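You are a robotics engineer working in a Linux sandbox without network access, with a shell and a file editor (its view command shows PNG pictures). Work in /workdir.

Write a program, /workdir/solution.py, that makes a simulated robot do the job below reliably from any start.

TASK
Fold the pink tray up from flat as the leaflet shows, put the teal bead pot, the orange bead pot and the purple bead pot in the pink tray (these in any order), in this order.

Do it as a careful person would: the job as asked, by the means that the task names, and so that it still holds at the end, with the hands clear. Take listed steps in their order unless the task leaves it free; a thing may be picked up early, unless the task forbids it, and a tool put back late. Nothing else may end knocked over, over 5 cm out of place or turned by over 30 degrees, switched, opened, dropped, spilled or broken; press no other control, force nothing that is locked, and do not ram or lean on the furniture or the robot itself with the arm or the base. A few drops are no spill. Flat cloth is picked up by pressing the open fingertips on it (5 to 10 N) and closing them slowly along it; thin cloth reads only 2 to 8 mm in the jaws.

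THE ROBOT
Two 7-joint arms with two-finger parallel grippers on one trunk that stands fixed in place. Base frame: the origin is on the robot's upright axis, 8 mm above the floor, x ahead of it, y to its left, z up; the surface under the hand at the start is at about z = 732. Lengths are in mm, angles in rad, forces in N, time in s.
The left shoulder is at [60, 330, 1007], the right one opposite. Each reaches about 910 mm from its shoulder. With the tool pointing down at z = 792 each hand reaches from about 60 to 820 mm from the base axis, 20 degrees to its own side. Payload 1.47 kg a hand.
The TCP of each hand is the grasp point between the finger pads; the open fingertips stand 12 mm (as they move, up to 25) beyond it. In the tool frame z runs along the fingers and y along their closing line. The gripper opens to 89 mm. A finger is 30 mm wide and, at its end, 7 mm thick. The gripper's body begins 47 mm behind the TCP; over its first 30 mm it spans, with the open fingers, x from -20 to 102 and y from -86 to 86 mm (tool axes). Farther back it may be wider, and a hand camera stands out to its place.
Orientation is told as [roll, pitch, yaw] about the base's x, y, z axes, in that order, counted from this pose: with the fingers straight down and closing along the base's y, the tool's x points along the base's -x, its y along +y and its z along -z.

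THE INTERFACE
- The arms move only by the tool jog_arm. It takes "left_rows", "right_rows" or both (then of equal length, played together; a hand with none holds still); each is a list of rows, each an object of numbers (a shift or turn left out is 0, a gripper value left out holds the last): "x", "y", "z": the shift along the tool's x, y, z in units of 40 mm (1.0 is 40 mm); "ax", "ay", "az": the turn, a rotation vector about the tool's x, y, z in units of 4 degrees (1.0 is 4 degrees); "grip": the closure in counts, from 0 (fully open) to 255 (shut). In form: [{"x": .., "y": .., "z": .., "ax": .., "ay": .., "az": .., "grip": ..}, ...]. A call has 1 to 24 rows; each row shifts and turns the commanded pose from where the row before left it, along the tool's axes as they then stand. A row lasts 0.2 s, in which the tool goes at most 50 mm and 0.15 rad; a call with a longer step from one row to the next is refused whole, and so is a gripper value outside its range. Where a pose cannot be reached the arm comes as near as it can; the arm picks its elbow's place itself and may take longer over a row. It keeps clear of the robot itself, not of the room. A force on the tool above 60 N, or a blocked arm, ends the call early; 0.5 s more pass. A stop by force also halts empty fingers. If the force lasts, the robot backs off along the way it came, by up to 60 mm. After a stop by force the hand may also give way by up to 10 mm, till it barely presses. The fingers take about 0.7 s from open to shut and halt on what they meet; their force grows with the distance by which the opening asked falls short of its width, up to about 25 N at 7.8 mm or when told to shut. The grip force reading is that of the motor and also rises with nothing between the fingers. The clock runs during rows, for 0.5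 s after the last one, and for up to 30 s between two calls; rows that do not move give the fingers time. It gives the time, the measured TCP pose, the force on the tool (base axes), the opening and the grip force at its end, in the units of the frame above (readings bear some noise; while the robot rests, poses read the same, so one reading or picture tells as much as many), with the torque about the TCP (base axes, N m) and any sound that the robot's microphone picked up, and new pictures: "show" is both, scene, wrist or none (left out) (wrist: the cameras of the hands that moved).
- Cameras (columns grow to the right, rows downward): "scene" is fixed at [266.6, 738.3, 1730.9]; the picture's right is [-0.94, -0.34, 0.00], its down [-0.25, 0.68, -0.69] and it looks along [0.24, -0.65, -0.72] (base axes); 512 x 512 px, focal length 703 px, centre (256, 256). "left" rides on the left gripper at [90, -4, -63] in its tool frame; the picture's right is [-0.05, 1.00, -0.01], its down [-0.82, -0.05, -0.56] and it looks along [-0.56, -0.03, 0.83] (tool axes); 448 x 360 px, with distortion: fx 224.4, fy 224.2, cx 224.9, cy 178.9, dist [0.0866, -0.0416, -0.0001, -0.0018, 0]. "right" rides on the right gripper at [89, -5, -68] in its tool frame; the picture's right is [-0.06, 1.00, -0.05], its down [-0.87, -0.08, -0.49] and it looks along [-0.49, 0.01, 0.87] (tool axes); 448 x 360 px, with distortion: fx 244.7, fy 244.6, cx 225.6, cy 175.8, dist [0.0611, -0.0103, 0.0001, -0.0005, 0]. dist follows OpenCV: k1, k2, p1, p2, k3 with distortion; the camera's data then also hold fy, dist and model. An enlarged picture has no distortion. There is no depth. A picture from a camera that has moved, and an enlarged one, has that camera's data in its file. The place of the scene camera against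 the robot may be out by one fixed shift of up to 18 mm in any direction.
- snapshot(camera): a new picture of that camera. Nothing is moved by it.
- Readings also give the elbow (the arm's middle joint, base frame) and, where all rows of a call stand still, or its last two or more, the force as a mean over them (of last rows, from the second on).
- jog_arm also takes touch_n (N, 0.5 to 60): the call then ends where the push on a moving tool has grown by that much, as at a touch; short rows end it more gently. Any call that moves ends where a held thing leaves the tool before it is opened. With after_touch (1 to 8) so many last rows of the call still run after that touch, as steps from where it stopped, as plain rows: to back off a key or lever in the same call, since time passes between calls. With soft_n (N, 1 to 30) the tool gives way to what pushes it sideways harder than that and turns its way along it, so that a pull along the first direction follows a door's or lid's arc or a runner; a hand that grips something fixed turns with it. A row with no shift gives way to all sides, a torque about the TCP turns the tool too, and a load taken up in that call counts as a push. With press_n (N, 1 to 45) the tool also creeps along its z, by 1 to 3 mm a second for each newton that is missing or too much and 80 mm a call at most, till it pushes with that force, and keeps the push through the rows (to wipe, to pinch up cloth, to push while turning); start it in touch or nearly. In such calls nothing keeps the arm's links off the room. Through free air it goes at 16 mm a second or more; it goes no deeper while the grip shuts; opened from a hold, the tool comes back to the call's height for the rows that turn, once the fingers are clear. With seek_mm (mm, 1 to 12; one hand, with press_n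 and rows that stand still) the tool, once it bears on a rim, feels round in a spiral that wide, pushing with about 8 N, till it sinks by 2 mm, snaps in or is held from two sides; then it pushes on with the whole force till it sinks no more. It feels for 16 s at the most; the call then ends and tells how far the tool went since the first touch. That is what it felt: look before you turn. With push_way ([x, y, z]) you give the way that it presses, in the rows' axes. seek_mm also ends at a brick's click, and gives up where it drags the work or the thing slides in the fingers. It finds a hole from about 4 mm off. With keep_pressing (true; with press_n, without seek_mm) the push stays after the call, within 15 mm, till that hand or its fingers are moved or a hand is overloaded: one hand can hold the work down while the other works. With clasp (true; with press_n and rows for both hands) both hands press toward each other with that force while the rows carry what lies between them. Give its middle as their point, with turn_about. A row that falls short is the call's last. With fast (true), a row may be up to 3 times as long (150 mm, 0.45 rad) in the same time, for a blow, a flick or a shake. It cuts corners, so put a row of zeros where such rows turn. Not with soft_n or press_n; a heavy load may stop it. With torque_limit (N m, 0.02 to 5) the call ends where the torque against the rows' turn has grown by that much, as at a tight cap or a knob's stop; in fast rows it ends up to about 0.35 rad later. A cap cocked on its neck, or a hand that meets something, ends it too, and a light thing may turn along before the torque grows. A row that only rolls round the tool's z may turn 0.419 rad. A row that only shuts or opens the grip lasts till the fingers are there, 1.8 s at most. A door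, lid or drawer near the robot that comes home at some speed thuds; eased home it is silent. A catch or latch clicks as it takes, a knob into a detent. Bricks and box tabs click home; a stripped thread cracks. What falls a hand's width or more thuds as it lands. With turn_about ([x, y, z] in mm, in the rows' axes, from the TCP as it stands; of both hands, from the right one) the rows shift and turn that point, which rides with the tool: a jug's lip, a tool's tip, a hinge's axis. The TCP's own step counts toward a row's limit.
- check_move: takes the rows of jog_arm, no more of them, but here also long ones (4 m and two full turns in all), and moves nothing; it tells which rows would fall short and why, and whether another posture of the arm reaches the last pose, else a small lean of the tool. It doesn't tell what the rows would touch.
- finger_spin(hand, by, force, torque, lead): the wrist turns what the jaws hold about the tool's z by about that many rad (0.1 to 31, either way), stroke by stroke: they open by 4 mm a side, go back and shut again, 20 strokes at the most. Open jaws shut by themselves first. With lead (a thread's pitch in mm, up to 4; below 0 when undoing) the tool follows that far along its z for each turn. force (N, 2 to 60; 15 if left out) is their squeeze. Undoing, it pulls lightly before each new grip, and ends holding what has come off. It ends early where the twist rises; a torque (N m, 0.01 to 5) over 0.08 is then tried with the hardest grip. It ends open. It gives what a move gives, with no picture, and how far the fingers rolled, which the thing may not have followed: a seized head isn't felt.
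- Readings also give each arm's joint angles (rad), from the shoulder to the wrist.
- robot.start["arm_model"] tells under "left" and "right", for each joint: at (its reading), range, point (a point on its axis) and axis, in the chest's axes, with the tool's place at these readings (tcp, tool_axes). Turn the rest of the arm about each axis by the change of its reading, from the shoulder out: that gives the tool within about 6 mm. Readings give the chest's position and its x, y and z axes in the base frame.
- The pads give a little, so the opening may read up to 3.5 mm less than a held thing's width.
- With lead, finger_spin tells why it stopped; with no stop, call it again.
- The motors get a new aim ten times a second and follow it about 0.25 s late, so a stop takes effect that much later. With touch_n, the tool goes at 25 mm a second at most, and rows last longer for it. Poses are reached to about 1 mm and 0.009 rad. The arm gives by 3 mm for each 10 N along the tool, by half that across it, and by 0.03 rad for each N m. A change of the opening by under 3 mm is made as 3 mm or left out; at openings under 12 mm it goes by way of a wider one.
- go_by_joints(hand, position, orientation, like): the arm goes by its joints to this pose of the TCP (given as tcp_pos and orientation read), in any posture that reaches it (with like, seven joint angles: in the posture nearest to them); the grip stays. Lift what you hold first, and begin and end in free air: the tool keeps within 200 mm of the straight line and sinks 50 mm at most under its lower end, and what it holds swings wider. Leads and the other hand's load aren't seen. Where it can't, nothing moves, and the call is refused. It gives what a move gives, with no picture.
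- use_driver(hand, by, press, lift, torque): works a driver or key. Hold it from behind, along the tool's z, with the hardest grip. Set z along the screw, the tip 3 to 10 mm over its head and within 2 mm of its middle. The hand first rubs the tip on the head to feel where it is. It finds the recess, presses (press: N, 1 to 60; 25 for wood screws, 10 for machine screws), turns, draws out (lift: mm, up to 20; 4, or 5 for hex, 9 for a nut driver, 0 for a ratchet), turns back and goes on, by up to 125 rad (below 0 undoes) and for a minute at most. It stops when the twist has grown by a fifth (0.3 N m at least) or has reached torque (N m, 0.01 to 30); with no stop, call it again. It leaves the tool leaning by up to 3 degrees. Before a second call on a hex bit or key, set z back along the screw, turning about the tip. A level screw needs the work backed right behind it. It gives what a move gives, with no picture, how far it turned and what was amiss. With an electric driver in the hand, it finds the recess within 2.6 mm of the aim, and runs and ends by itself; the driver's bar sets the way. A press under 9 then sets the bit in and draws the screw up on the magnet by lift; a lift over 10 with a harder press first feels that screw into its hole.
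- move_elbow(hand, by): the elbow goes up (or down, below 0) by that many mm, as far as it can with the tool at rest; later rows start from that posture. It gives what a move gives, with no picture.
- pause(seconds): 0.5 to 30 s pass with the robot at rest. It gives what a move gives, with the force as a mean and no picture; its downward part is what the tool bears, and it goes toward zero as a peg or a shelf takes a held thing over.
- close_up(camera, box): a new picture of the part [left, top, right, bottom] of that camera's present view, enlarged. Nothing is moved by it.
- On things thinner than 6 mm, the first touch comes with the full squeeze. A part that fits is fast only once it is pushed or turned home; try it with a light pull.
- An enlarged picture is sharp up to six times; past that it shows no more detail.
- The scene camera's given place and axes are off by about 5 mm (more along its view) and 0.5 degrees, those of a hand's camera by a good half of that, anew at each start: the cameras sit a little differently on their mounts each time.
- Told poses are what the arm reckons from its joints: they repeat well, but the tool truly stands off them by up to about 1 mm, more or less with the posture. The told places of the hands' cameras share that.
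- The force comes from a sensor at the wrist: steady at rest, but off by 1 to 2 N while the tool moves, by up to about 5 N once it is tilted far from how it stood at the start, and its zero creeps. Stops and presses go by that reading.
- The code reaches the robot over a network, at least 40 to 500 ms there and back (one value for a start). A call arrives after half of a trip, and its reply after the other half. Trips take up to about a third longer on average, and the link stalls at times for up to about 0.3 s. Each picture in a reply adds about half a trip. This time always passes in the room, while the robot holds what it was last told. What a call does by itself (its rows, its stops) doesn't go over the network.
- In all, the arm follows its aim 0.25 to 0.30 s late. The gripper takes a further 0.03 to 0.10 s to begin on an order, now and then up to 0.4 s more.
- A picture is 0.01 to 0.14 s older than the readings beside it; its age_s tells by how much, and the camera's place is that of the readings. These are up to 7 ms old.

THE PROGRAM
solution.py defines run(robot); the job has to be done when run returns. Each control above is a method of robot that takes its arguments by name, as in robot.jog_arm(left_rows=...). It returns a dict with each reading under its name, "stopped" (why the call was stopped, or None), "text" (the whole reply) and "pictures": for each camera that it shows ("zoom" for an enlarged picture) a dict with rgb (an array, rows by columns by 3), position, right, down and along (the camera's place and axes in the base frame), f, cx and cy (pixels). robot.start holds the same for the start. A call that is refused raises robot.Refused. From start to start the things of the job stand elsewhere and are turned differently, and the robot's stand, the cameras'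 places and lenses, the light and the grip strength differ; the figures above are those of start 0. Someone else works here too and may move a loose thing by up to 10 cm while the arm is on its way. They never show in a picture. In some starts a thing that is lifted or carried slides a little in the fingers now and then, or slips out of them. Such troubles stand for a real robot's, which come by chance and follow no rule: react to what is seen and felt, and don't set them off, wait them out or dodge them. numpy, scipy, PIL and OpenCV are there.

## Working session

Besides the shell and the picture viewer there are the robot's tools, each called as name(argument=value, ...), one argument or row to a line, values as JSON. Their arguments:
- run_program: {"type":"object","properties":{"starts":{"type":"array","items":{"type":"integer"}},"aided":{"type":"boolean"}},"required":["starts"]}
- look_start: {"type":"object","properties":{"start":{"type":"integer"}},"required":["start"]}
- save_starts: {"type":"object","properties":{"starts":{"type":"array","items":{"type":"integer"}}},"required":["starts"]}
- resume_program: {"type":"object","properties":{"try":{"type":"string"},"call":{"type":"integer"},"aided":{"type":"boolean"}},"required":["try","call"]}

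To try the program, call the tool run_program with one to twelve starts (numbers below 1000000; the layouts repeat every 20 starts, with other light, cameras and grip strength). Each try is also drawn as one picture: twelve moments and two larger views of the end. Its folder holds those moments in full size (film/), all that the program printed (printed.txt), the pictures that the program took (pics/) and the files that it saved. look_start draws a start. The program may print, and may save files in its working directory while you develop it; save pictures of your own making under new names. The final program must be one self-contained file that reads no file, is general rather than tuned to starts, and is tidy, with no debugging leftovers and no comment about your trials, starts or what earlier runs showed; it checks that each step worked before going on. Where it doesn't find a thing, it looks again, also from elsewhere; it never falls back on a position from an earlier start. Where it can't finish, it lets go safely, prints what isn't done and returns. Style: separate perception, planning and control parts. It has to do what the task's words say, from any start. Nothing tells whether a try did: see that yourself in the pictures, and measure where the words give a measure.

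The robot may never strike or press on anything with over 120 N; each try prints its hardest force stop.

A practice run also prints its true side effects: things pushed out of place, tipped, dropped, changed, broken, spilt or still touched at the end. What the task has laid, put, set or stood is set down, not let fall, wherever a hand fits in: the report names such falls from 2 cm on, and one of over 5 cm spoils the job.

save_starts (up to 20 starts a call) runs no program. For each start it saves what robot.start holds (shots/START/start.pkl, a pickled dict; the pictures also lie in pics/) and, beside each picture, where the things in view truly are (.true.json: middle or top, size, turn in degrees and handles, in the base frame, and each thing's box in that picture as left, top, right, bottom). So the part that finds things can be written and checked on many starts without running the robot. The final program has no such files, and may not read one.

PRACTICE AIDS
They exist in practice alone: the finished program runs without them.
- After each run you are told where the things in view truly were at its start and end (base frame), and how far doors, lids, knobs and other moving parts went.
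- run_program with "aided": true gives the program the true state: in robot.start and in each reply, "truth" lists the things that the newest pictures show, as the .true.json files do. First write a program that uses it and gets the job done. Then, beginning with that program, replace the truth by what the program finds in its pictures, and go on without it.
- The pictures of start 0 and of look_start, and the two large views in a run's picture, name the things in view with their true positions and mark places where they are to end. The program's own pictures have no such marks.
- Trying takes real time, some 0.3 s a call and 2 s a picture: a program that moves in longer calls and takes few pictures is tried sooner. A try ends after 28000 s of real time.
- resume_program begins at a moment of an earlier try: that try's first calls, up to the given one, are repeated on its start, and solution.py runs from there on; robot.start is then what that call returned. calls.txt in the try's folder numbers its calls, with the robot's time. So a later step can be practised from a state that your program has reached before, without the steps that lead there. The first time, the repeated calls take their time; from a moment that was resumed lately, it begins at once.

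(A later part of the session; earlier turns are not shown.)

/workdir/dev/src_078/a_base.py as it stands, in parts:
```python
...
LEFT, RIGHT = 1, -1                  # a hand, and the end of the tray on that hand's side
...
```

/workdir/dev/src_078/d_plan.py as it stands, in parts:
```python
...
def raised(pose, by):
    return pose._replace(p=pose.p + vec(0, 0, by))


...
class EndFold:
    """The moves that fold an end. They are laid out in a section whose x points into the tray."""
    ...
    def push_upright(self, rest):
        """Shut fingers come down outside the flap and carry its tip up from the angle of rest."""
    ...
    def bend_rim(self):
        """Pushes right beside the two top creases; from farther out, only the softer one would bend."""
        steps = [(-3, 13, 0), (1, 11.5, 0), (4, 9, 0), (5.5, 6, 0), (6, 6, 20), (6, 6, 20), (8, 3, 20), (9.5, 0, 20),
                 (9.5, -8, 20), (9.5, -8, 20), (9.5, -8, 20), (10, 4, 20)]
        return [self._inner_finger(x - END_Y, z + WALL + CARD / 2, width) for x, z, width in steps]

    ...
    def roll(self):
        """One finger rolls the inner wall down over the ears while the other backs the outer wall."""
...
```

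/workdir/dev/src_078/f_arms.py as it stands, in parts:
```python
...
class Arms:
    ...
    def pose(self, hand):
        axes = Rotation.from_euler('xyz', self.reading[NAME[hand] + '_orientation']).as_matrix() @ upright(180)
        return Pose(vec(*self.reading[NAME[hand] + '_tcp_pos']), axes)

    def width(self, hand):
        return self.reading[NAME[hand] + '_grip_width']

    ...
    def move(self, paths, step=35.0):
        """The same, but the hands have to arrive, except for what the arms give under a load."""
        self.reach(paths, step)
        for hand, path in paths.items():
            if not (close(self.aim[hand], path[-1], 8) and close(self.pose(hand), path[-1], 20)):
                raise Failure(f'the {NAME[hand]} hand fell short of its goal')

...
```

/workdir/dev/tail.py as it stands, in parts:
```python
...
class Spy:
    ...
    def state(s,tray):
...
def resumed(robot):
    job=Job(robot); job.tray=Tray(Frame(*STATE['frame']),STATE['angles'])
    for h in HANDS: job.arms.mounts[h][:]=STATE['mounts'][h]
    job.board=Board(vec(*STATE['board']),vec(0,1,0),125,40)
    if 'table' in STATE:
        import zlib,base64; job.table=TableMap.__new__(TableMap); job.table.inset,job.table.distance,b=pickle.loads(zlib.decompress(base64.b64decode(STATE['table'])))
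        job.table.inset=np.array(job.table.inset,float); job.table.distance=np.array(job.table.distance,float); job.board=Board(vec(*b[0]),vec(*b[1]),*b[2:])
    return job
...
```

```bash
cd /workdir && cat dev/pic.py | head -40; cat dev/mk.sh; cat dev/final.sh; cat dev/st.py; cat dev/x15.py; cat dev/x16.py; cat dev/tail.py | head -150; ls runs | tail -30
```

```text
import sys,pickle,numpy as np,cv2
ims=[]
for a in sys.argv[1:]:
    run,ns=a.split(':'); log=pickle.load(open(f'/workdir/runs/{run}/views.pkl','rb'))
    for n in ns.split(','):
        n,*i=n.split('.'); l=[l for l in log if l[1]==int(n)][0]
        for k,(p,m) in enumerate(l[4]):
            if i and k!=int(i[0]): continue
            im=np.ascontiguousarray(np.array(p['rgb'],np.uint8)[...,::-1]); cv2.putText(im,f'{run[-3:]}:{n}.{k}',(4,14),0,.5,(0,255,255)); ims.append(im)
c=min(3,len(ims))
while len(ims)%c: ims.append(ims[0]*0)
cv2.imwrite('/workdir/dev/m.png',np.vstack([np.hstack(ims[i:i+c]) for i in range(0,len(ims),c)]))
#!/bin/bash
cd /workdir; cat src/*.py dev/tail.py "$@" > solution.py; python3 -c "import solution"
#!/bin/bash
cd /workdir; python3 - <<'P'
import glob,re
s='\n\n\n'.join(open(f).read().strip('\n') for f in sorted(glob.glob('src/*.py')))+'\n'
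s=re.sub(r'\n{4,}','\n\n\n',s)
open('solution.py','w').write(s)
import ast,collections
t=ast.parse(s); words=collections.Counter(re.findall(r'\w+',s))
names=[n.name for n in ast.walk(t) if isinstance(n,(ast.FunctionDef,ast.ClassDef))]+[n.id for n in ast.walk(t) if isinstance(n,ast.Name) and isinstance(n.ctx,ast.Store)]+[n.attr for n in ast.walk(t) if isinstance(n,ast.Attribute) and isinstance(n.ctx,ast.Store)]+[a.asname or a.name for n in ast.walk(t) if isinstance(n,(ast.Import,ast.ImportFrom)) for a in n.names]
print('unused:',sorted({n for n in names if words[n]<2}),'lines',s.count('\n'),'longest',max(map(len,s.split('\n'))))
P
python3 -c "import solution"; python3 -m pyflakes solution.py 2>/dev/null; md5sum solution.py
STATE={'frame': [512.0190254956316, 126.58229700457454, 739.2000293908698, 0.6032006281348689], 'angles': {'page': 0.0, ('wall', 1): 86.64417871381676, ('wall', -1): 88.61633642528254, ('ear', -1, 1): 85.19738296410782, ('ear', 1, 1): 85.44373324264721, ('ear', -1, -1): 84.51447432640826, ('ear', 1, -1): 86.14533921942039, ('outer', -1): 37.76562830386318, ('outer', 1): 38.72385236657814, ('roll', -1): 0.0}, 'mounts': {-1: [-2.074634542741214, 1.5022741346544801, 1.6632623713933583, 0.04085261878064935, 0.09431150887868203, -0.06731139824126761], 1: [-2.7643358122139987, 0.25735186359071766, 0.09268633380835906, 0.12218689334180531, 0.3570174005224955, 0.06694787544073365]}, 'board': [533.0, -241.0, 746.0]}
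_mv=Arms.move
def _move(self,paths,step=35.0):
    n=SPY.n
    try: _mv(self,paths,step)
    finally:
        for h,p in paths.items():
            a,e=self.aim[h].p-p[-1].p,self.pose(h).p-p[-1].p; r=np.abs(self.pose(h).R-p[-1].R).max()
            if np.linalg.norm(a)>1 or np.linalg.norm(e)>7 or r>.06:
                print('  OFF',n,SPY.n,h,'aim',a,'pose',e,round(r,3),'F',self.reading[NAME[h]+'_ft_force'],self.reading[NAME[h]+'_joint angles'],self.reading[NAME[-h]+'_joint angles'])
                if np.linalg.norm(a)>8 or np.linalg.norm(e)>20 or r>.12: print(self.reading['text'][:700])
Arms.move=_move
def main(robot):
    job=resumed(robot)
    for c in ('left','right','scene'): peek(job,c,c,RIGHT)
    print({k:(v.get('now'),v['centre']) for k,v in SPY.T.items() if 'tray' in k})
    robot.close_up(camera='right',box=[40,40,340,300]); robot.close_up(camera='left',box=[120,130,330,300])

import pickle,traceback,functools
np.set_printoptions(precision=1,suppress=True,linewidth=200)
MODEL={'left': {'at': [0.85539, -0.22218, -0.3721, 2.06438, -0.08343, 1.28578, -2.62532], 'range': [[-3.05433, 3.05433], [-2.02458, 2.05949], [-3.05433, 3.05433], [-0.05236, 3.15905], [-3.05433, 3.05433], [-1.65806, 3.10669], [-3.05433, 3.05433]], 'point': [[60.0, 330.0, 0.0], [60.0, 330.0, 0.0], [17.7, 378.7, 285.8], [63.3, 355.2, 296.6], [371.4, 188.2, 274.3], [371.4, 188.2, 274.3], [437.5, 150.8, 177.3]], 'axis': [[0.0, 0.0, -1.0], [0.7549, 0.6559, 0.0], [0.1445, -0.1663, -0.9754], [0.4706, 0.8787, -0.0801], [-0.835, 0.4729, 0.2813], [0.4928, 0.8702, -0.0001], [0.0002, 0.0, 1.0]], 'slides': [False, False, False, False, False, False, False], 'tcp': [437.5, 150.8, 27.5], 'tool_axes': [[-1.0, -0.0009, 0.0002], [-0.0009, 1.0, 0.0], [-0.0002, 0.0, -1.0]]}, 'right': {'at': [-1.29818, -0.23719, 1.11945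, 2.11848, 0.23527, 1.13883, 2.851], 'range': [[-3.05433, 3.05433], [-2.02458, 2.05949], [-3.05433, 3.05433], [-0.05236, 3.15905], [-3.05433, 3.05433], [-1.65806, 3.10669], [-3.05433, 3.05433]], 'point': [[60.0, -330.0, 0.0], [60.0, -330.0, 0.0], [41.5, -263.7, 284.8], [93.0, -272.4, 290.2], [426.4, -353.0, 215.3], [426.4, -353.0, 215.3], [499.3, -374.7, 118.3]], 'axis': [[0.0, 0.0, 1.0], [0.963, 0.2693, 0.0], [-0.0633, 0.2262, 0.972], [0.1845, 0.9598, -0.2114], [0.8703, -0.2595, -0.4186], [0.2858, 0.9583, 0.0002], [0.0002, 0.0002, -1.0]], 'slides': [False, False, False, False, False, False, False], 'tcp': [499.3, -374.7, -31.5], 'tool_axes': [[-1.0, -0.0008, -0.0002], [-0.0008, 1.0, 0.0002], [0.0002, 0.0002, -1.0]]}}
class Spy:
    def __init__(s,robot): s.r=robot; s.start={'arm_model':MODEL,**robot.start}; s.Refused=robot.Refused; s.n=0; s.ey=(0,0); s.T={}; s.pots=[]; s.log=[]
    def __getattr__(s,k):
        def call(**kw):
            r=getattr(s.r,k)(**kw); s.n+=1
            if k=='snapshot':
                for t in r.get('truth') or []: t['n']=s.n; s.T[t['name']]=t
                s.full=[t for t in r.get('truth') or [] if t['name']=='bead pot']
                s.pots=[t['centre'][:2]+[t['foot_top_z'][1]] for t in r.get('truth') or [] if t['name']=='bead pot']
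            if r.get('stopped') and 'as much as was asked' not in r['stopped']: print('  STOP',s.n,r['stopped'][:90])
            for l in r['text'].split('\n'):
                if re.search('sound|heard|click|thud|leant|out of reach|struck|knock',l): print('  SOUND',s.n,l[:90])
            if 'right_joint angles' in r:
                q=r['right_joint angles']; X=ArmModel(s.start,RIGHT).forward(np.array(q))[2][1,3]; m=round(min(r['right_elbow'][1]-110*X-45*np.sqrt(max(1-X*X,0)),-385+293*np.sin(q[1])*np.sin(q[0])))
                if k!='snapshot': s.log.append(('q',s.n,k,m,q,r['left_joint angles'],kw.get('hand'),kw.get('like'),r['right_tcp_pos']))
                if s.n>3: s.ey=min(s.ey,(m,s.n))
            return r
        return call
    def state(s,tray):
        t=s.T.get('pink tray')
        if not t: return ''
        F=Frame(*t['centre'][:2],tray.frame.z,t['yaw']%180-90); flip=-1 if abs(wrap(t['yaw']+90))>90 else 1
        out=[]
        for k,v in s.T.items():
            if 'now' in v and v['n']>=s.n-1 and abs(v['now'])>1.5:
                e='RL'[(1 if 'left' in k else -1)*flip>0] if 'left' in k or 'right' in k else ''
                w='nf'[(1 if 'back' in k else -1)*flip>0] if 'back' in k or 'front' in k else ''
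                out.append(('e' if 'ear' in k else 'o' if 'outer' in k else 'i' if 'inner' in k else 't' if 'top' in k else 'w')+w+e+'%.0f'%v['now'])
        return f"err{(np.array(tray.frame)-F)[[0,1,3]]} "+' '.join(sorted(out))
def short(tray):
    nm=lambda k:'p' if k=='page' else k[0][0]+('nf'[k[1]>0] if k[0] in('wall','ear') else '')+('RL'[k[-1]>0] if k[0]!='wall' else '')
    return lambda cr:' '.join(nm(k)+'%.0f'%tray[k] for k in cr)
_track=track_tray
def track_tray(tray,views,creases=()):
    r=_track(tray,views,creases); SPY.log.append(('track',SPY.n,tuple(tray.frame),tray.angles,[(v.picture,v.mount.copy()) for v in views],list(creases),dict(SPY.T)))
    print('  ',SPY.n,'see', 'NONE' if r is None else f"{np.array(r.frame)[[0,1,3]]} {r.agreement(views):.2f} {short(r)(creases)} | {SPY.state(r)}")
    return r
_lid=find_lid
def find_lid(colour,views,*a):
    r=_lid(colour,views,*a); SPY.log.append(('lid',SPY.n,colour,a,[(v.picture,v.mount.copy()) for v in views],SPY.pots))
    e=min((r-p for p in SPY.pots),key=np.linalg.norm) if r is not None and SPY.pots else ''
    print('  ',SPY.n,'lid',colour,r,e); return r
_pot=find_pot
LABEL=[None]
def find_pot(colour,views,table,board,*a):
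    r=_pot(colour,views,table,board,*a); SPY.log.append(('pot',SPY.n,colour,a,[(v.picture,v.mount.copy()) for v in views],SPY.full,LABEL[0],table.inset))
    t=min(SPY.full,key=lambda t:np.linalg.norm((r.middle if r else a[0])-t['centre'])) if SPY.full else None
    print('  ',SPY.n,'pot',colour,r and (str(r.middle),round(r.axis[2]),round(bearing_of(r.axis))),t and (t['centre'],t['foot_top_z'],t['yaw']),LABEL[0]); return r
_board=find_board
def find_board(*a):
    r=_board(*a); t=SPY.T.get('pot board'); print('  ',SPY.n,'board',r and (r.middle[:2],r.axis[:2],round(r.half_length),round(r.half_width)),t and t['centre']); return r
def traced(cls,name,res=False):
    f=getattr(cls,name)
    def g(self,*a,**k):
        if not res: print(SPY.n,name,*[x for x in a if isinstance(x,(int,str))])
        r=f(self,*a,**k)
        if res and (name!='grip' or a[1]==0): print("  ",SPY.n,name,getattr(a[0],"end",a[0]),np.round(r*1,1),SPY.state(self.tray) if name=="roll_end" else "")
        return r
    setattr(cls,name,g)
for n in "survey slide_blank turn_page crease_wall take_wall fold_ears raise_end square_walls free_blank close_end pack_pots pick_pot set_pot_down stand_pot shift_pot".split():
    if hasattr(Job,n): traced(Job,n)
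traced(Job,"roll_end",True); traced(Job,"press_tabs_home",True); traced(Job,'feel_level',True); traced(Arms,'grip',True)
_run=globals().get('run')
def run(robot):
    global SPY
    SPY=Spy(robot)
    try:
        if 'main' in globals(): main(SPY)
        elif _run: _run(SPY)
        else:
            job=Job(SPY)
            for name,step in job.steps(): step()
            print('DONE')
    except Exception as e:
        print('FAILED',SPY.n,repr(e),[f.name for f in traceback.extract_tb(e.__traceback__)][1:])
        for c in ('scene','left','right'): robot.snapshot(camera=c)
        r=robot.pause(seconds=.5); print(*[np.array(r[h+k]) for h in ('left','right') for k in ('_tcp_pos','_joint angles')])
    print('ELBOW',getattr(SPY,'ey',0))
    pickle.dump(SPY.log,open('views.pkl','wb'))
    print(' '*2500)

def resumed(robot):
    job=Job(robot); job.tray=Tray(Frame(*STATE['frame']),STATE['angles'])
    for h in HANDS: job.arms.mounts[h][:]=STATE['mounts'][h]
    job.board=Board(vec(*STATE['board']),vec(0,1,0),125,40)
    if 'table' in STATE:
        import zlib,base64; job.table=TableMap.__new__(TableMap); job.table.inset,job.table.distance,b=pickle.loads(zlib.decompress(base64.b64decode(STATE['table'])))
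        job.table.inset=np.array(job.table.inset,float); job.table.distance=np.array(job.table.distance,float); job.board=Board(vec(*b[0]),vec(*b[1]),*b[2:])
    return job
def peek(job,tag='',cam='scene',h=None):
    SPY.snapshot(camera=cam); a=job.arms
    print('  ',SPY.n,tag,SPY.state(job.tray),*([] if h is None else ['F',np.array(a.reading[NAME[h]+'_ft_force']),'e',a.pose(h).p-a.aim[h].p,'w',a.width(h)]))
def peeking(job):
    mv=job.arms.move
    def move(paths,**k):
        mv(paths,**k); h=list(paths)[-1]
        if 'step' in k:
            SPY.snapshot(camera=NAME[h]); a=job.arms; other='LR'[h>0]
            print('     ',SPY.n,' '.join(x for x in SPY.state(job.tray).split(' ') if other not in x),'F',np.array(a.reading[NAME[h]+'_ft_force']))
    job.arms.move=move
073_start165
073_start168
073_start173
074_start198
075_start161
076_start161
077_start200
077_start221
077_start242
077_start263
077_start284
077_start305
077_start326
077_start347
077_start368
077_start389
079_start284
079_start510
079_start531
079_start552
079_start573
079_start594
079_start615
079_start636
079_start657
079_start678
079_start699
080_start636
080_start678
081_start636
```

```bash
cd /workdir && python3 - <<'P'
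import cv2,numpy as np
ims=[cv2.imread(f'runs/081_start636/pics/{n}.png') for n in ('309_left','310_right','311_scene')]
ims=[cv2.resize(i,(int(i.shape[1]*720/i.shape[0]),720),interpolation=cv2.INTER_CUBIC) for i in ims]
cv2.imwrite('dev/m.png',np.hstack(ims[:2]))
P
sed -n 255,275p runs/080_start636/calls.txt | cut -c1-300; grep -v "^ *$" runs/080_start636/printed.txt | tail -32 | cut -c1-260
```

```text
255 438.2 s jog_arm
256 439.4 s go_by_joints
257 440.8 s jog_arm
258 440.9 s snapshot
259 442.0 s jog_arm
260 442.1 s snapshot
261 443.2 s jog_arm
262 446.4 s go_by_joints
263 447.7 s jog_arm
264 453.2 s jog_arm
265 458.6 s jog_arm
266 463.0 s jog_arm
267 463.8 s jog_arm
268 465.1 s jog_arm
269 466.3 s jog_arm
270 468.5 s jog_arm
271 470.4 s jog_arm
272 471.6 s jog_arm
   232 see [513.2 129.    0.7] 0.98 oL2 | err[ 0.2  2.  -0.3] efL74 efR75 enL73 enR82 oR39 wf71 wn86
   243 see [514.  127.9   0.9] 0.98 oL39 | err[ 1.   0.9 -0.1] efL74 efR75 enL81 enR82 oL37 oR38 wf68 wn86
243 square_walls
   245 see [512.3 128.    0.4] 0.98 wn87 wf68 | err[-0.7  1.  -0.6] efL74 efR75 enL81 enR82 oL37 oR38 wf68 wn86
   250 feel_level 1 8.8 
   258 see [512.3 125.2   0.6] 1.00 wn89 wf87 | err[ 0.3 -1.8  0.6] efL91 efR80 enL83 enR83 oL37 oR37 wf86 wn87
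258 close_end -1
   260 see [512.  126.6   0.6] 0.99 oR38 | err[ 0.  -0.4  0.6] efL91 efR81 enL83 enR83 oL37 oR37 wf86 wn87
  OFF 264 266 -1 aim [0. 0. 0.] pose [ 1.1  8.9 13.6] 0.019 F [-0.2, 6.6, 16.1] [0.614, 0.604, 0.082, 1.74, -0.051, 0.784, 0.698] [0.087, 0.267, 0.148, 2.248, -0.061, 0.628, 1.852]
  OFF 266 267 -1 aim [0. 0. 0.] pose [ 1.1  8.1 14.5] 0.018 F [-2.0, 4.8, 18.5] [0.616, 0.604, 0.08, 1.738, -0.052, 0.784, 0.7] [0.087, 0.267, 0.148, 2.248, -0.061, 0.628, 1.852]
  OFF 268 269 -1 aim [0. 0. 0.] pose [ 1.3  7.2 21.4] 0.014 F [-7.2, 0.8, 29.5] [0.62, 0.607, 0.079, 1.735, -0.054, 0.787, 0.703] [0.087, 0.267, 0.148, 2.248, -0.061, 0.627, 1.854]
time_s: 466.3
left_tcp_pos: [515.0, 220.4, 798.9]
left_orientation: [0.003, -0.003, -1.567]
left_ft_force: [0.0, -0.6, 4.0]
left_torque: [-0.1, -0.12, 0.03]
left_grip_width: 81.2
left_finger_force: 1.3
left_joint angles: [0.087, 0.267, 0.148, 2.248, -0.061, 0.627, 1.854]
left_elbow: [186.1, 310.8, 1276.0]
right_tcp_pos: [514.3, 44.8, 790.3]
right_orientation: [-0.014, 0.009, -3.124]
right_ft_force: [-7.2, 0.8, 29.5]
right_torque: [-0.29, 0.24, 0.04]
right_grip_width: 28.8
right_finger_force: 17.3
right_joint angles: [0.62, 0.607, 0.079, 1.735, -0.054, 0.787, 0.703]
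right_elbow: [229.0, -205.0, 1217.9]
right joints allow a turn about the tool's z of: [2.967, -4.363]
chest position: [-0.8, 0.1
Stopped: the right hand fell short of its goal. Not done: roll the ends over and lock them; put the pots in.
ELBOW (-435, 4)
```

View /workdir/dev/m.png

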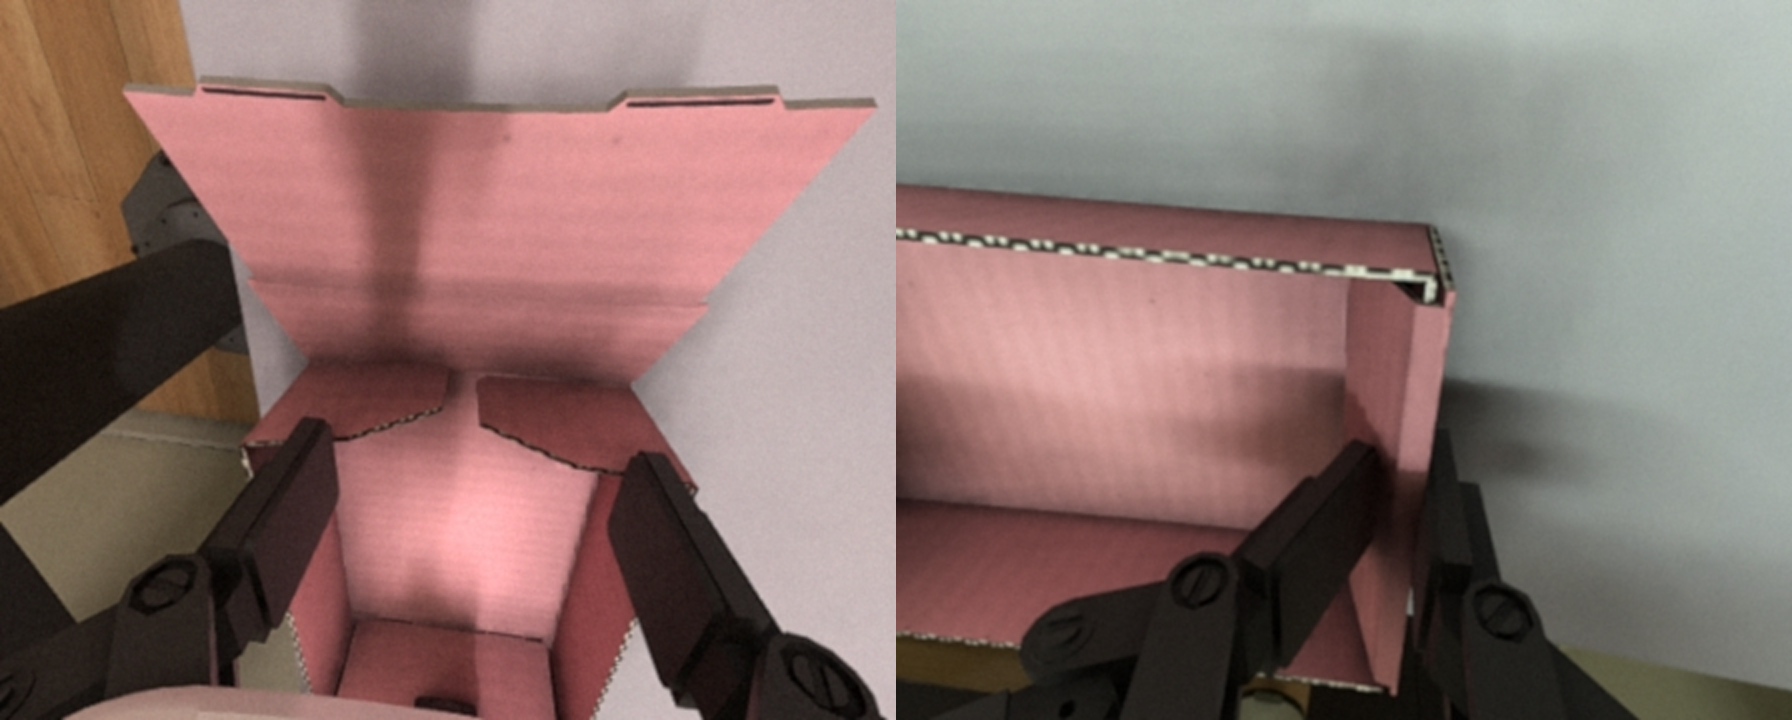

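```bash
cd /workdir && python3 - <<'P'
import cv2,numpy as np
i=cv2.imread('runs/081_start636/pics/310_right.png')[130:360,240:448]
i=np.clip((i/255.)**0.55*255,0,255).astype(np.uint8)
a=cv2.resize(i,None,fx=4,fy=4,interpolation=cv2.INTER_CUBIC)
s=cv2.imread('runs/081_start636/pics/311_scene.png')
s=cv2.resize(s,(a.shape[0],a.shape[0]),interpolation=cv2.INTER_CUBIC)
cv2.imwrite('dev/m.png',np.hstack([a,s]))
P
grep -n "def fingertips" -A8 src/*.py; grep -n "^RIM\|^WALL\|^END_Y\|^CARD\|^FLAP\|^EAR\|^FINGER" src/a_base.py
```

```text
src/d_plan.py:15:def fingertips(width=0.0):
src/d_plan.py-16-    """The point between the fingertips, in the tool's axes."""
src/d_plan.py-17-    return vec(0, 0, np.interp(width, [0, 18.6, 44, 68, OPEN], [24.7, 25.3, 23.9, 19.7, 12.5]))
src/d_plan.py-18-
src/d_plan.py-19-
src/d_plan.py-20-def place(frame, point, axes, width=None, tool_point=None):
src/d_plan.py-21-    """The pose that puts a point of the tool, by default the fingertips, on a point of the frame."""
src/d_plan.py-22-    axes = rot_z(frame.yaw) @ axes
src/d_plan.py-23-    tool_point = fingertips(width or 0) if tool_point is None else tool_point
26:WALLS = (NEAR, FAR)
30:CARD = 1.5                           # thickness of the card
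31:WALL_X, END_Y, EAR_Y = 58.5, 96.0, 93.5      # where the creases round the base lie
32:WALL, RIM, INNER = 46.0, 5.0, 44.0   # long and outer walls, top of an end, inner wall
33:FLAP = WALL + RIM + INNER            # an end flap when it is straight
34:EAR = [(0, 1.5), (48, 1.5), (54, 6), (54, 29), (30, 42.5), (0, 44.5)]     # an ear's outline
43:FINGER_HALF = 15.0                   # half the width of a finger
```

View /workdir/dev/m.png

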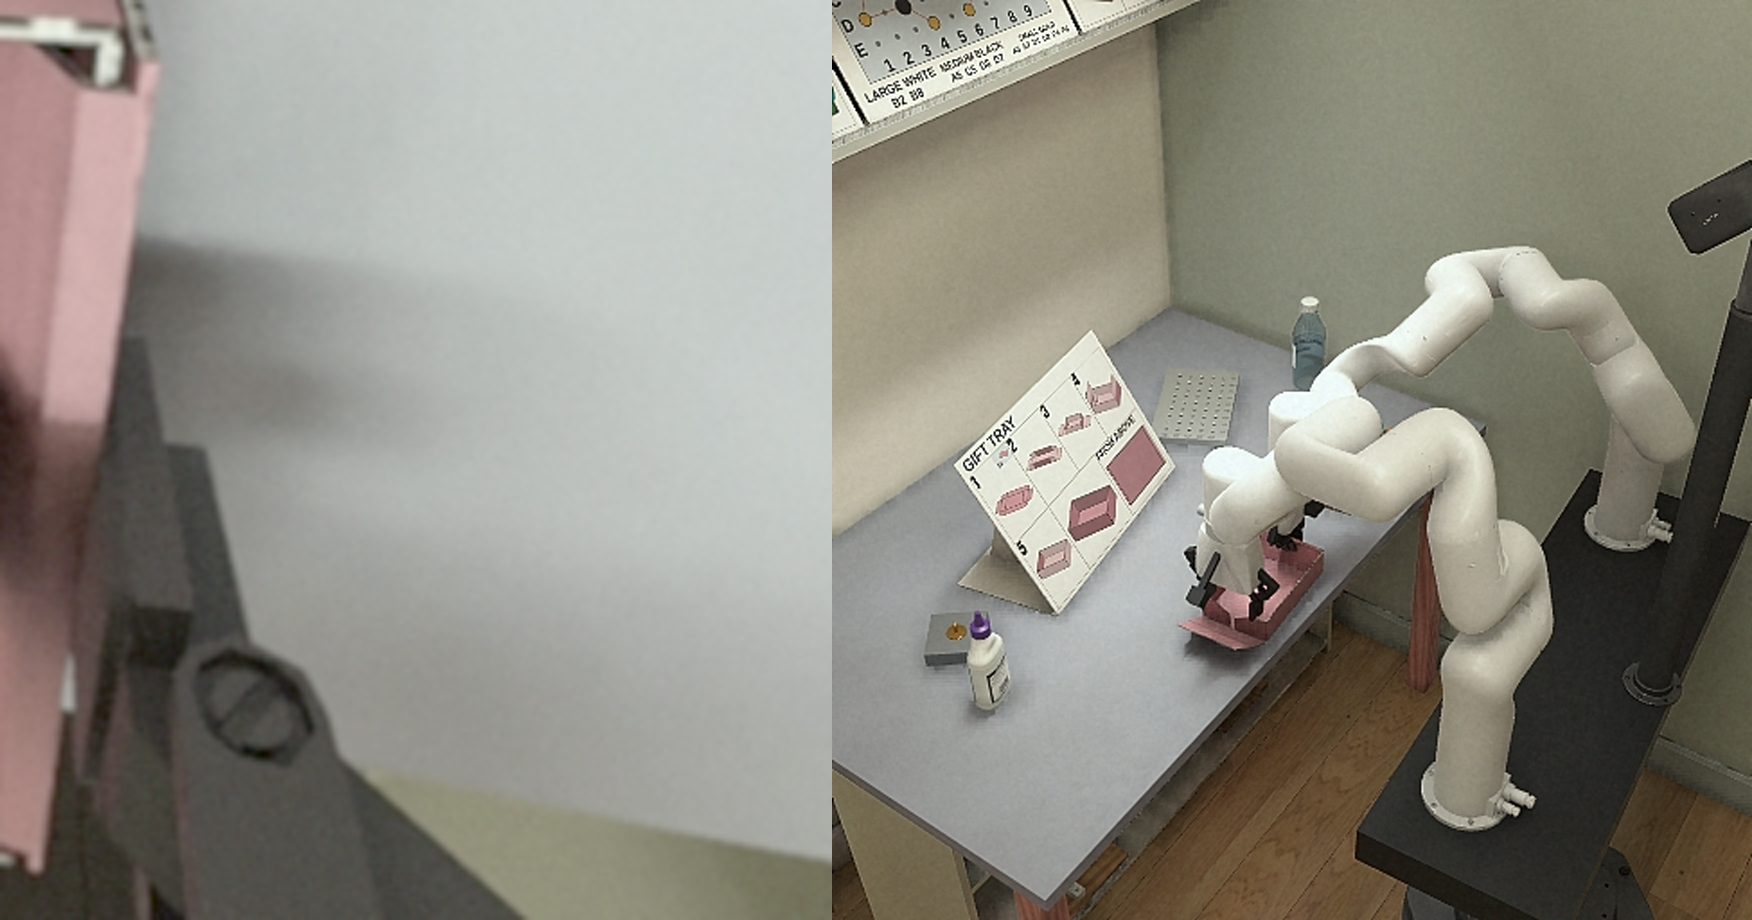

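```bash
cd /workdir && for d in runs/0[5-8]*; do f=$d/printed.txt; if grep -q "roll_end -1.*err" $f 2>/dev/null; then echo "$(basename $d) $(grep -A1 'close_end -1' $f | grep -o 'err\[[^]]*\]' | head -1) -> $(grep 'roll_end -1' $f | sed 's/.*roll_end -1//' | cut -c1-32 | tr '\n' ';') | $(grep -A1 'close_end 1' $f | grep -o 'err\[[^]]*\]' | head -1) -> $(grep 'roll_end 1' $f | sed 's/.*roll_end 1//' | cut -c1-28| tr '\n' ';')"; fi; done | tail -70
```

```text
058_start112 err[-1.  -0.7 -0.3] ->  0 err[-1.  -0.7 -0.3] efL90 efR; 0 err[-1.  -0.7 -0.3] efL90 efR; |  -> 
061_start112 err[-0.7 -0.2 -0.1] ->  1 err[-0.7 -0.2 -0.1] efL89 efR; | err[-0.7 -2.2 -0.3] ->  0 err[ 0.3 -2.2 -0.3] efL90; 0 err[ 0.3 -2.2 -0.3] efL90; 0 err[ 0.3 -2.2 -0.3] efL90; 1 err[ 0.3 -2.2 -0.3] efL90;
062_start108 err[-0.6  0.9  0.4] ->  0.0 err[-1.6 -0.1  0.4] efL87 e; | err[-2.8 -1.6  0.1] ->  6.0 err[-2.8 -1.6  0.1] efL;
062_start109 err[-0.8 -0.9  0.7] ->  0.0 err[-1.8 -0.9 -0.3] efL89 e; | err[-0.2 -0.7 -0.4] ->  0.0 err[-0.2 -0.7 -0.4] efL;
062_start113 err[ 0.8 -1.2  0.4] ->  0.0 err[ 0.8 -1.2  0.4] efL88 e; | err[-0.6 -2.   0.4] ->  4.0 err[-0.6 -2.  -0.6] efL;
062_start114 err[-0.9 -0.3 -0.3] ->  2.0 err[-1.9 -1.3 -0.3] efL82 e; | err[ 0.6 -1.4  0.1] ->  2.0 err[ 0.6 -1.4  0.1] efL;
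062_start117 err[-0.2  0.   0.1] ->  0.0 err[-0.2 -1.   0.1] efL93 e; | err[-0.2 -0.3 -0.1] ->  2.0 err[-0.2 -0.3 -0.1] efL;
063_start120 err[-0.3 -1.3  0.2] ->  0.0 err[-1.3 -1.3  0.2] efL88 e; | err[-0.6  0.2 -0.7] ->  2.0 err[-0.6  0.2 -0.7] efL;
063_start121 err[-0.4 -0.2 -0.1] ->  0.0 err[-0.4 -1.2 -0.1] efL89 e; | err[0.1 0.4 0.2] ->  2.0 err[-0.9 -0.6  0.2] efL;
063_start122 err[-0.6 -0.1 -0.4] ->  0.0 err[-0.6 -1.1 -0.4] efL81 e; | err[-0.2 -0.8 -0.5] ->  4.0 err[-0.2 -0.8 -0.5] efL;
063_start123 err[-0.5 -0.8  0.4] ->  2.0 err[-1.5 -0.8 -0.6] efL90 e; | err[-0.2 -0.8 -0.7] ->  4.0 err[-0.2 -0.8  0.3] efL;
063_start124 err[-0.6 -0.5  0.2] ->  0.0 err[-0.6 -1.5  0.2] efL87 e; | err[-0.7 -1.8 -0.6] ->  2.0 err[-0.7 -1.8  0.4] efL;
063_start125 err[-0.6 -0.5  0.4] ->  0.0 err[-0.6 -0.5  0.4] efL87 e; | err[-0.2 -0.8  0.1] ->  2.0 err[ 0.8 -0.8 -0.9] efL;
063_start126 err[ 1.  -1.6  0.3] ->  0.0 err[ 1.  -1.6  0.3] efL91 e; | err[ 1.  -2.1 -0.8] ->  2.0 err[ 1.  -2.1 -0.8] efL;
063_start130 err[ 0.3 -1.3 -0.1] ->  0.0 err[-0.7 -1.3 -0.1] efL85 e; | err[-0.8 -1.  -0.3] ->  2.0 err[-0.8 -1.  -0.3] efL;
063_start131 err[-1.3 -1.  -0.1] ->  0.0 err[-1.3 -2.  -0.1] efL88 e; | err[-1.  -0.6 -0.1] ->  4.0 err[-1.  -0.6 -0.1] efL;
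063_start135 err[-0.   0.6 -0.3] ->  2.0 err[-1.  -1.4 -0.3] efL94 e; | err[-0.3  0.5  0.2] ->  0.0 err[-0.3  0.5  0.2] efL;
063_start136 err[ 0.1 -0.9 -0.1] ->  0.0 err[ 0.1 -0.9 -0.1] efL97 e; | err[-0.1 -2.5 -0.7] ->  4.0 err[-0.1 -2.5 -0.7] efL;
064_start127 err[-1.1 -1.9 -0.4] ->  2.0 err[-2.1  0.1  0.6] efL86 e; | err[-0.3 -0.9 -0. ] ->  2.0 err[-0.3 -0.9 -0. ] efL;
066_start128 err[ 0.1  0.4 -0.4] ->  0.0 err[ 0.1 -0.6  0.6] efL93 e; | err[-0.1 -1.1 -0.2] ->  2.0 err[-0.1 -1.1 -0.2] efL;
066_start129 err[-0.1 -2.2  0.6] ->  0.0 err[-1.1 -1.2 -0.4] efL89 e; | err[-0.1 -3.2  0.2] ->  4.0 err[-0.1 -3.2  0.2] efL;
066_start132 err[ 0.1 -1.2  0.2] ->  0.0 err[ 0.1 -1.2 -0.8] efL83 e; | err[ 0.2 -1.7  0.5] ->  2.0 err[ 0.2 -1.7  0.5] efL;
066_start133 err[-0.5  0.2 -0.1] ->  0.0 err[-1.5 -0.8 -0.1] efL91 e; | err[-1.2 -0.7 -0.3] ->  4.0 err[-1.2 -0.7 -0.3] efL;
066_start134 err[-1.1 -1.4  0.5] ->  0.0 err[-2.1 -2.4  0.5] efL89 e; | err[-0.7 -1.4 -0.5] ->  2.0 err[-0.7 -1.4  0.5] efL;
066_start138 err[-0.8 -1.   0.3] ->  0.0 err[ 0.2 -1.   0.3] efL86 e; | err[-0.9  0.6  0.2] ->  0.0 err[-0.9  0.6  0.2] efL;
066_start139 err[-0.3 -1.2 -0.4] ->  0.0 err[-0.3 -2.2 -0.4] efL83 e; | err[ 0.1 -1.2  0.3] ->  2.0 err[ 0.1 -1.2  0.3] efL;
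066_start147 err[-0.1 -1.6  0.6] ->  0.0 err[-1.1 -1.6 -0.4] efL89 e; | err[-0.5 -1.  -0.6] ->  2.0 err[-0.5 -1.  -0.6] efL;
066_start152 err[-1.2 -1.1  0.4] ->  2.0 err[-2.2 -1.1  0.4] efL89 e; | err[-0.3 -0.7 -0.4] ->  0.0 err[-0.3 -0.7 -0.4] efL;
066_start158 err[ 0.8 -0.7 -0.1] ->  0.0 err[ 0.8 -1.7 -0.1] efL85 e; | err[ 0.5 -1.  -0.1] ->  2.0 err[ 1.5 -1.  -0.1] efL;
066_start159 err[ 1.3 -1.8  0.3] ->  0.0 err[ 1.3 -1.8  0.3] efL88 e; | err[ 1.1 -0.7  0.2] ->  2.0 err[ 1.1 -0.7  0.2] efL;
069_start137 err[ 0.1 -1.3  0.2] ->  0.0 err[ 0.1 -0.3  0.2] efL85 e; | err[1.  0.2 0.2] ->  2.0 err[1.  0.2 0.2] efL90 ;
069_start141 err[ 0.5 -2.1 -0.2] ->  0.0 err[ 0.5 -1.1 -0.2] efL88 e; | err[ 1.2 -2.1 -0.4] ->  2.0 err[ 1.2 -2.1 -0.4] efL;
069_start145 err[-0.7 -0.6  0.4] ->  2.0 err[-0.7  0.4  0.4] efL87 e; | err[ 0.  -0.5  0.1] ->  2.0 err[ 0.  -0.5  0.1] efL;
069_start148 err[-0.3  0.1 -0.2] ->  0.0 err[-0.3  0.1 -0.2] efL87 e; | err[-1.  -1.6 -0.7] ->  4.0 err[ 0.  -1.6 -0.7] efL;
069_start151 err[-0.1 -1.1 -0.1] ->  0.0 err[ 0.9 -1.1 -0.1] efL83 e; | err[ 0.4 -2.5 -0.3] ->  6.0 err[ 0.4 -2.5 -0.3] efL;
069_start156 err[-0.6 -0.9  0.5] ->  0.0 err[-0.6 -1.9  0.5] efL82 e; | err[-1.3 -1.   0.2] ->  2.0 err[-0.3 -1.  -0.8] efL;
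069_start157 err[ 0.5 -1.3 -0.4] ->  78.0 err[ -2.5 -10.3   1.6] efL; 2.0 err[ 1.3  0.8 -0.1] efL100 ; | err[ 0.2 -1.  -0. ] ->  2.0 err[ 0.2 -1.  -0. ] efL;
069_start178 err[-0.6 -1.1  0.6] ->  0.0 err[-0.6 -2.1  0.6] efL93 e; | err[-0.  -1.4 -0.2] ->  4.0 err[-0.  -1.4 -0.2] efL;
069_start179 err[-0.5 -0.5  0.3] ->  4.0 err[-0.5  0.5  0.3] efL88 e; | err[-0.5 -1.8  0. ] ->  2.0 err[-0.5 -1.8  0. ] efL;
072_start155 err[-0.7 -0.8  0.2] ->  2.0 err[-0.7 -1.8  0.2] efL86 e; | err[-0.8 -1.2  0.1] ->  4.0 err[-0.8 -1.2  0.1] efL;
072_start161 err[ 0.8 -1.7  0.5] ->  0.0 err[ 0.8 -1.7 -0.5] efL88 e; | err[ 0.3 -1.1 -0.2] ->  4.0 err[ 0.3 -1.1 -0.2] efL;
072_start171 err[ 0.2 -1.3  0.8] ->  0.0 err[ 0.2 -1.3 -0.2] efL84 e; | err[-0.4 -1.3 -0.2] ->  2.0 err[-0.4 -1.3 -0.2] efL;
072_start198 err[-1.1 -2.6 -0.3] ->  0.0 err[-1.1 -1.6 -0.3] efL89 e; | err[-0.8 -1.9 -0.6] ->  0.0 err[-0.8 -1.9 -0.6] efL;
072_start199 err[-0.8 -1.2  0.7] ->  0.0 err[ 0.2 -3.2 -0.3] efL78 e; | err[-0.   0.1 -0.2] ->  2.0 err[-0.  -0.9 -0.2] efL;
080_start678 err[-1.1 -1.2 -0. ] ->  0.0 err[-1.1 -0.2 -0. ] efL83 e; | err[-0.2 -2.1 -0.3] ->  2.0 err[-0.2 -2.1 -0.3] efL;
```

```bash
cd /workdir && cat > dev/x17.py <<'P'
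def main(robot):
    job=resumed(robot); a=job.arms; end=RIGHT
    fold=EndFold(job.tray.frame,end)
    a.aim[end]=fold.push_upright(job.tray['outer',end])[-1]
    def pk(tag):
        SPY.snapshot(camera='right')
        print('  ',SPY.n,tag,' '.join(x for x in SPY.state(job.tray).split(' ') if 'L' not in x),'F',np.array(a.reading['right_ft_force']),'FL',np.array(a.reading['left_ft_force']),'e',a.pose(end).p-a.aim[end].p,'w',a.width(end),round(a.aim[end].width or 0))
    pk('start')
    a.move({end:fold.bend_rim()[:4]},step=4); pk('bend')
    a.move({end:fold.bend_rim()[4:]},step=4); pk('bend')
    for p in fold.roll():
        a.move({end:[p]},step=4); pk('roll')
P
dev/mk.sh dev/st.py dev/x17.py
```

```text
(no output)
```

resume_program(
  try="080_start636",
  call=264,
  aided=true,
)

```text
start 636: the program ran to its end; ended at 473 s after 24 calls; force stops 0; side effects: gift tray left back ear is still touched; gift tray right side is still touched; gift tray right inner is still touched; picture: runs/082_start636/film.png
truly, at the start (base frame, mm): pink tray middle [614.0, 21.0, 741.0], turned -115.0 degrees; bead pot middle [545.0, -324.0, 769.0], turned -20.0 degrees; pink tray inside top [618.0, 19.0, 742.0], turned -115.0 degrees; bead pot middle [523.0, -244.0, 770.0], turned 79.0 degrees; bead pot middle [531.0, -166.0, 771.0], turned -35.0 degrees; pink tray front wall middle [540.0, 55.0, 741.0], turned to 0.0 degrees (shut 90.0, open 0.0); pink tray left front ear middle [591.0, 162.0, 741.0], turned to 0.0 degrees (shut 90.0, open 0.0); pink tray right front ear middle [492.0, -54.0, 741.0], turned to 0.0 degrees (shut 90.0, open 0.0); pot board middle [536.0, -242.0, 747.0], turned 4.0 degrees; pink tray left outer wall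 middle [664.0, 129.0, 741.0], turned to -0.0 degrees (shut 90.0, open 0.0); pink tray right inner wall middle [543.0, -133.0, 741.0], turned to 0.0 degrees (shut 90.0, open 0.0); pink tray left wall top middle [674.0, 152.0, 741.0], turned to 0.0 degrees (shut 90.0, open 0.0); pink tray right wall top middle [554.0, -110.0, 741.0], turned to -0.0 degrees (shut 90.0, open 0.0); pink tray right outer wall middle [564.0, -87.0, 741.0], turned to -0.0 degrees (shut 90.0, open 0.0); pink tray left inner wall middle [685.0, 174.0, 741.0], turned to 0.0 degrees (shut 90.0, open 0.0); pink tray back wall middle [688.0, -13.0, 741.0], turned to -0.0 degrees (shut 90.0, open 0.0)
truly, at the end (base frame, mm): pink tray middle [512.0, 129.0, 741.0], turned -89.0 degrees; pink tray inside top [516.0, 129.0, 742.0], turned -89.0 degrees; bead pot middle [519.0, -243.0, 769.0], turned 81.0 degrees; bead pot middle [525.0, -165.0, 769.0], turned -33.0 degrees; pink tray right wall top middle [514.0, 35.0, 787.0], turned to 103.2 degrees (shut 90.0, open 0.0); pink tray right inner wall middle [514.0, 45.0, 765.0], turned to 57.5 degrees (shut 90.0, open 0.0); pink tray right outer wall middle [514.0, 33.0, 764.0], turned to 89.5 degrees (shut 90.0, open 0.0); pink tray right back ear middle [549.0, 36.0, 764.0], turned to 89.5 degrees (shut 90.0, open 0.0); pink tray right front ear middle [481.0, 35.0, 763.0], turned to 89.5 degrees (shut 90.0, open 0.0); pink tray left back ear middle [545.0, 228.0, 764.0], turned to 78.5 degrees (shut 90.0, open 0.0); pink tray left front ear middle [476.0, 225.0, 763.0], turned to 82.2 degrees (shut 90.0, open 0.0); pink tray left outer wall middle [510.0, 245.0, 752.0], turned to 27.2 degrees (shut 90.0, open 0.0); pink tray left wall top middle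 [509.0, 268.0, 763.0], turned to 1.2 degrees (shut 90.0, open 0.0); pink tray left inner wall middle [509.0, 289.0, 776.0], turned to 1.3 degrees (shut 90.0, open 0.0); pink tray back wall middle [572.0, 130.0, 764.0], turned to 86.4 degrees (shut 90.0, open 0.0); pink tray front wall middle [453.0, 128.0, 764.0], turned to 88.4 degrees (shut 90.0, open 0.0)
truly, parts that move: pink tray front wall turns from 90 (shut) to 0 (open) degrees: 0 at the start, 0 to 136.1 on the way, 88.4 at the end; pink tray left front ear turns from 90 (shut) to 0 (open) degrees: 0 at the start, -0.1 to 115.2 on the way, 82.2 at the end; pink tray right front ear turns from 90 (shut) to 0 (open) degrees: 0 at the start, -0.1 to 120.4 on the way, 89.5 at the end; pink tray left outer wall turns from 90 (shut) to 0 (open) degrees: -0 at the start, -0 to 38 on the way, 27.2 at the end; pink tray right inner wall turns from 90 (shut) to 0 (open) degrees: 0 at the start, 0 to 57.5 on the way, 57.5 at the end; pink tray left wall top turns from 90 (shut) to 0 (open) degrees: 0 at the start, 0 to 7.5 on the way, 1.2 at the end; pink tray right wall top turns from 90 (shut) to 0 (open) degrees: -0 at the start, -0 to 105.7 on the way, 103.2 at the end; pink tray right outer wall turns from 90 (shut) to 0 (open) degrees: -0 at the start, -0 to 90.6 on the way, 89.5 at the end
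```

```bash
cd /workdir && grep -v "^ *$" runs/082_start636/printed.txt | cut -c1-200; grep -h "wall top turns\|inner wall turns" /dev/null; ls runs/079_start510
```

```text
   1 start err[ 0.  -0.4  0.6] efR90 enR90 iR5 oR91 tR8 wf87 wn88 F [ 0.4 -1.5  0.3] FL [-0.2  1.   5.3] e [-0.8 -0.7 -0.5] w 0.0 0
   3 bend err[-1.  -2.4 -0.4] efR90 enR90 iR10 oR91 tR38 wf87 wn88 F [-0.3 -3.9  2.7] FL [-0.1  2.5  5.2] e [ 0.7 -2.   1.6] w 0.0 0
   5 bend err[  0.  -11.4   0.6] efR90 enR90 iR4 oR91 tR38 wf87 wn88 F [ 0.1 -2.1  0.3] FL [-0.2  1.9  5. ] e [-0.4 -0.8 -0.2] w 20.0 20
   7 roll err[  1.  -22.4   0.6] efR90 enR90 iR7 oR91 tR48 wf86 wn88 F [ 0.4 -1.9  0.8] FL [0.3 1.7 5.9] e [-0.3 -0.3 -0.1] w 43.2 43
   9 roll err[  1.  -22.4   0.6] efR90 enR90 iR9 oR90 tR72 wf86 wn88 F [ 0.8 -0.5  2.9] FL [0.2 1.8 5.5] e [-0.4  0.4  2.7] w 43.2 44
   11 roll err[  1.  -22.4   0.6] efR90 enR90 iR8 oR90 tR103 wf86 wn88 F [-0.5  0.6  4.4] FL [0.3 1.8 5.5] e [-0.3  1.7  3.5] w 43.9 44
   13 roll err[  1.  -19.4   0.6] efR90 enR90 iR15 oR90 tR106 wf86 wn88 F [0.2 4.1 8.2] FL [-0.1 -0.5  5. ] e [0.1 5.5 7. ] w 38.4 36
   15 roll err[  1.  -10.4   0.6] efR90 enR90 iR16 oR90 tR105 wf86 wn88 F [0.6 4.8 6.7] FL [-0.1 -1.7  5. ] e [-0.4  5.1  7. ] w 36.3 33
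  STOP 16 stopped in row 2 (right hand): the held thing left the tool; the commanded pose is now the
   18 roll err[ 1.  -4.4 -0.4] efR90 enR90 iR29 oR90 tR105 wf86 wn88 F [0.3 3.6 8.8] FL [-0.8 -0.8  1.6] e [1.2 4.1 7.1] w 33.6 29
   20 roll err[ 1.  -4.4 -0.4] efR90 enR90 iR54 oR90 tR105 wf86 wn88 F [-1.3  2.9 13.8] FL [-0.4 -0.1  1.1] e [ 1.6  5.2 10.5] w 31.3 25
   22 roll err[ 0.  -4.4 -0.4] efR90 enR90 iR55 oR90 tR104 wf86 wn88 F [-2.   3.8 17.8] FL [-0.7 -0.2  0.9] e [ 1.8  7.2 13.5] w 31.3 20
   24 roll err[ 0.  -2.4 -0.4] efR90 enR90 iR57 oR90 tR103 wf86 wn88 F [-0.4  5.8 19.5] FL [-0.3 -0.4  0.6] e [ 2.8  8.2 15. ] w 31.3 14
ELBOW (-329, 4)
calls.txt
film
film.png
pics
printed.txt
solution.py
```

```bash
cd /workdir && cat > dev/x17.py <<'P'
def main(robot):
    job=resumed(robot); a=job.arms; end=RIGHT
    fold=EndFold(job.tray.frame,end)
    a.aim[end]=fold.push_upright(job.tray['outer',end])[-1]
    def pk(tag):
        SPY.snapshot(camera='right')
        print('  ',SPY.n,tag,' '.join(x for x in SPY.state(job.tray).split(' ') if 'L' not in x),'F',np.array(a.reading['right_ft_force']),'FL',np.array(a.reading['left_ft_force']),'e',a.pose(end).p-a.aim[end].p,'w',a.width(end),round(a.aim[end].width or 0))
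    pk('start')
    light=a.aim[LEFT]
    a.move({LEFT:[raised(light,-6)]},step=2); pk('press')
    a.move({LEFT:[raised(light,-11)]},step=2); pk('press')
    a.move({end:fold.bend_rim()[:4]},step=4); pk('bend')
    a.move({end:fold.bend_rim()[4:8]},step=4); pk('bend')
    a.move({LEFT:[light]},step=3); pk('light')
    a.move({end:fold.bend_rim()[8:11]},step=4); pk('bend')
    a.move({end:fold.bend_rim()[11:]},step=4); pk('bend')
    for p in fold.roll():
        a.move({end:[p]},step=4); pk('roll')
P
dev/mk.sh dev/st.py dev/x17.py
```

```text
(no output)
```

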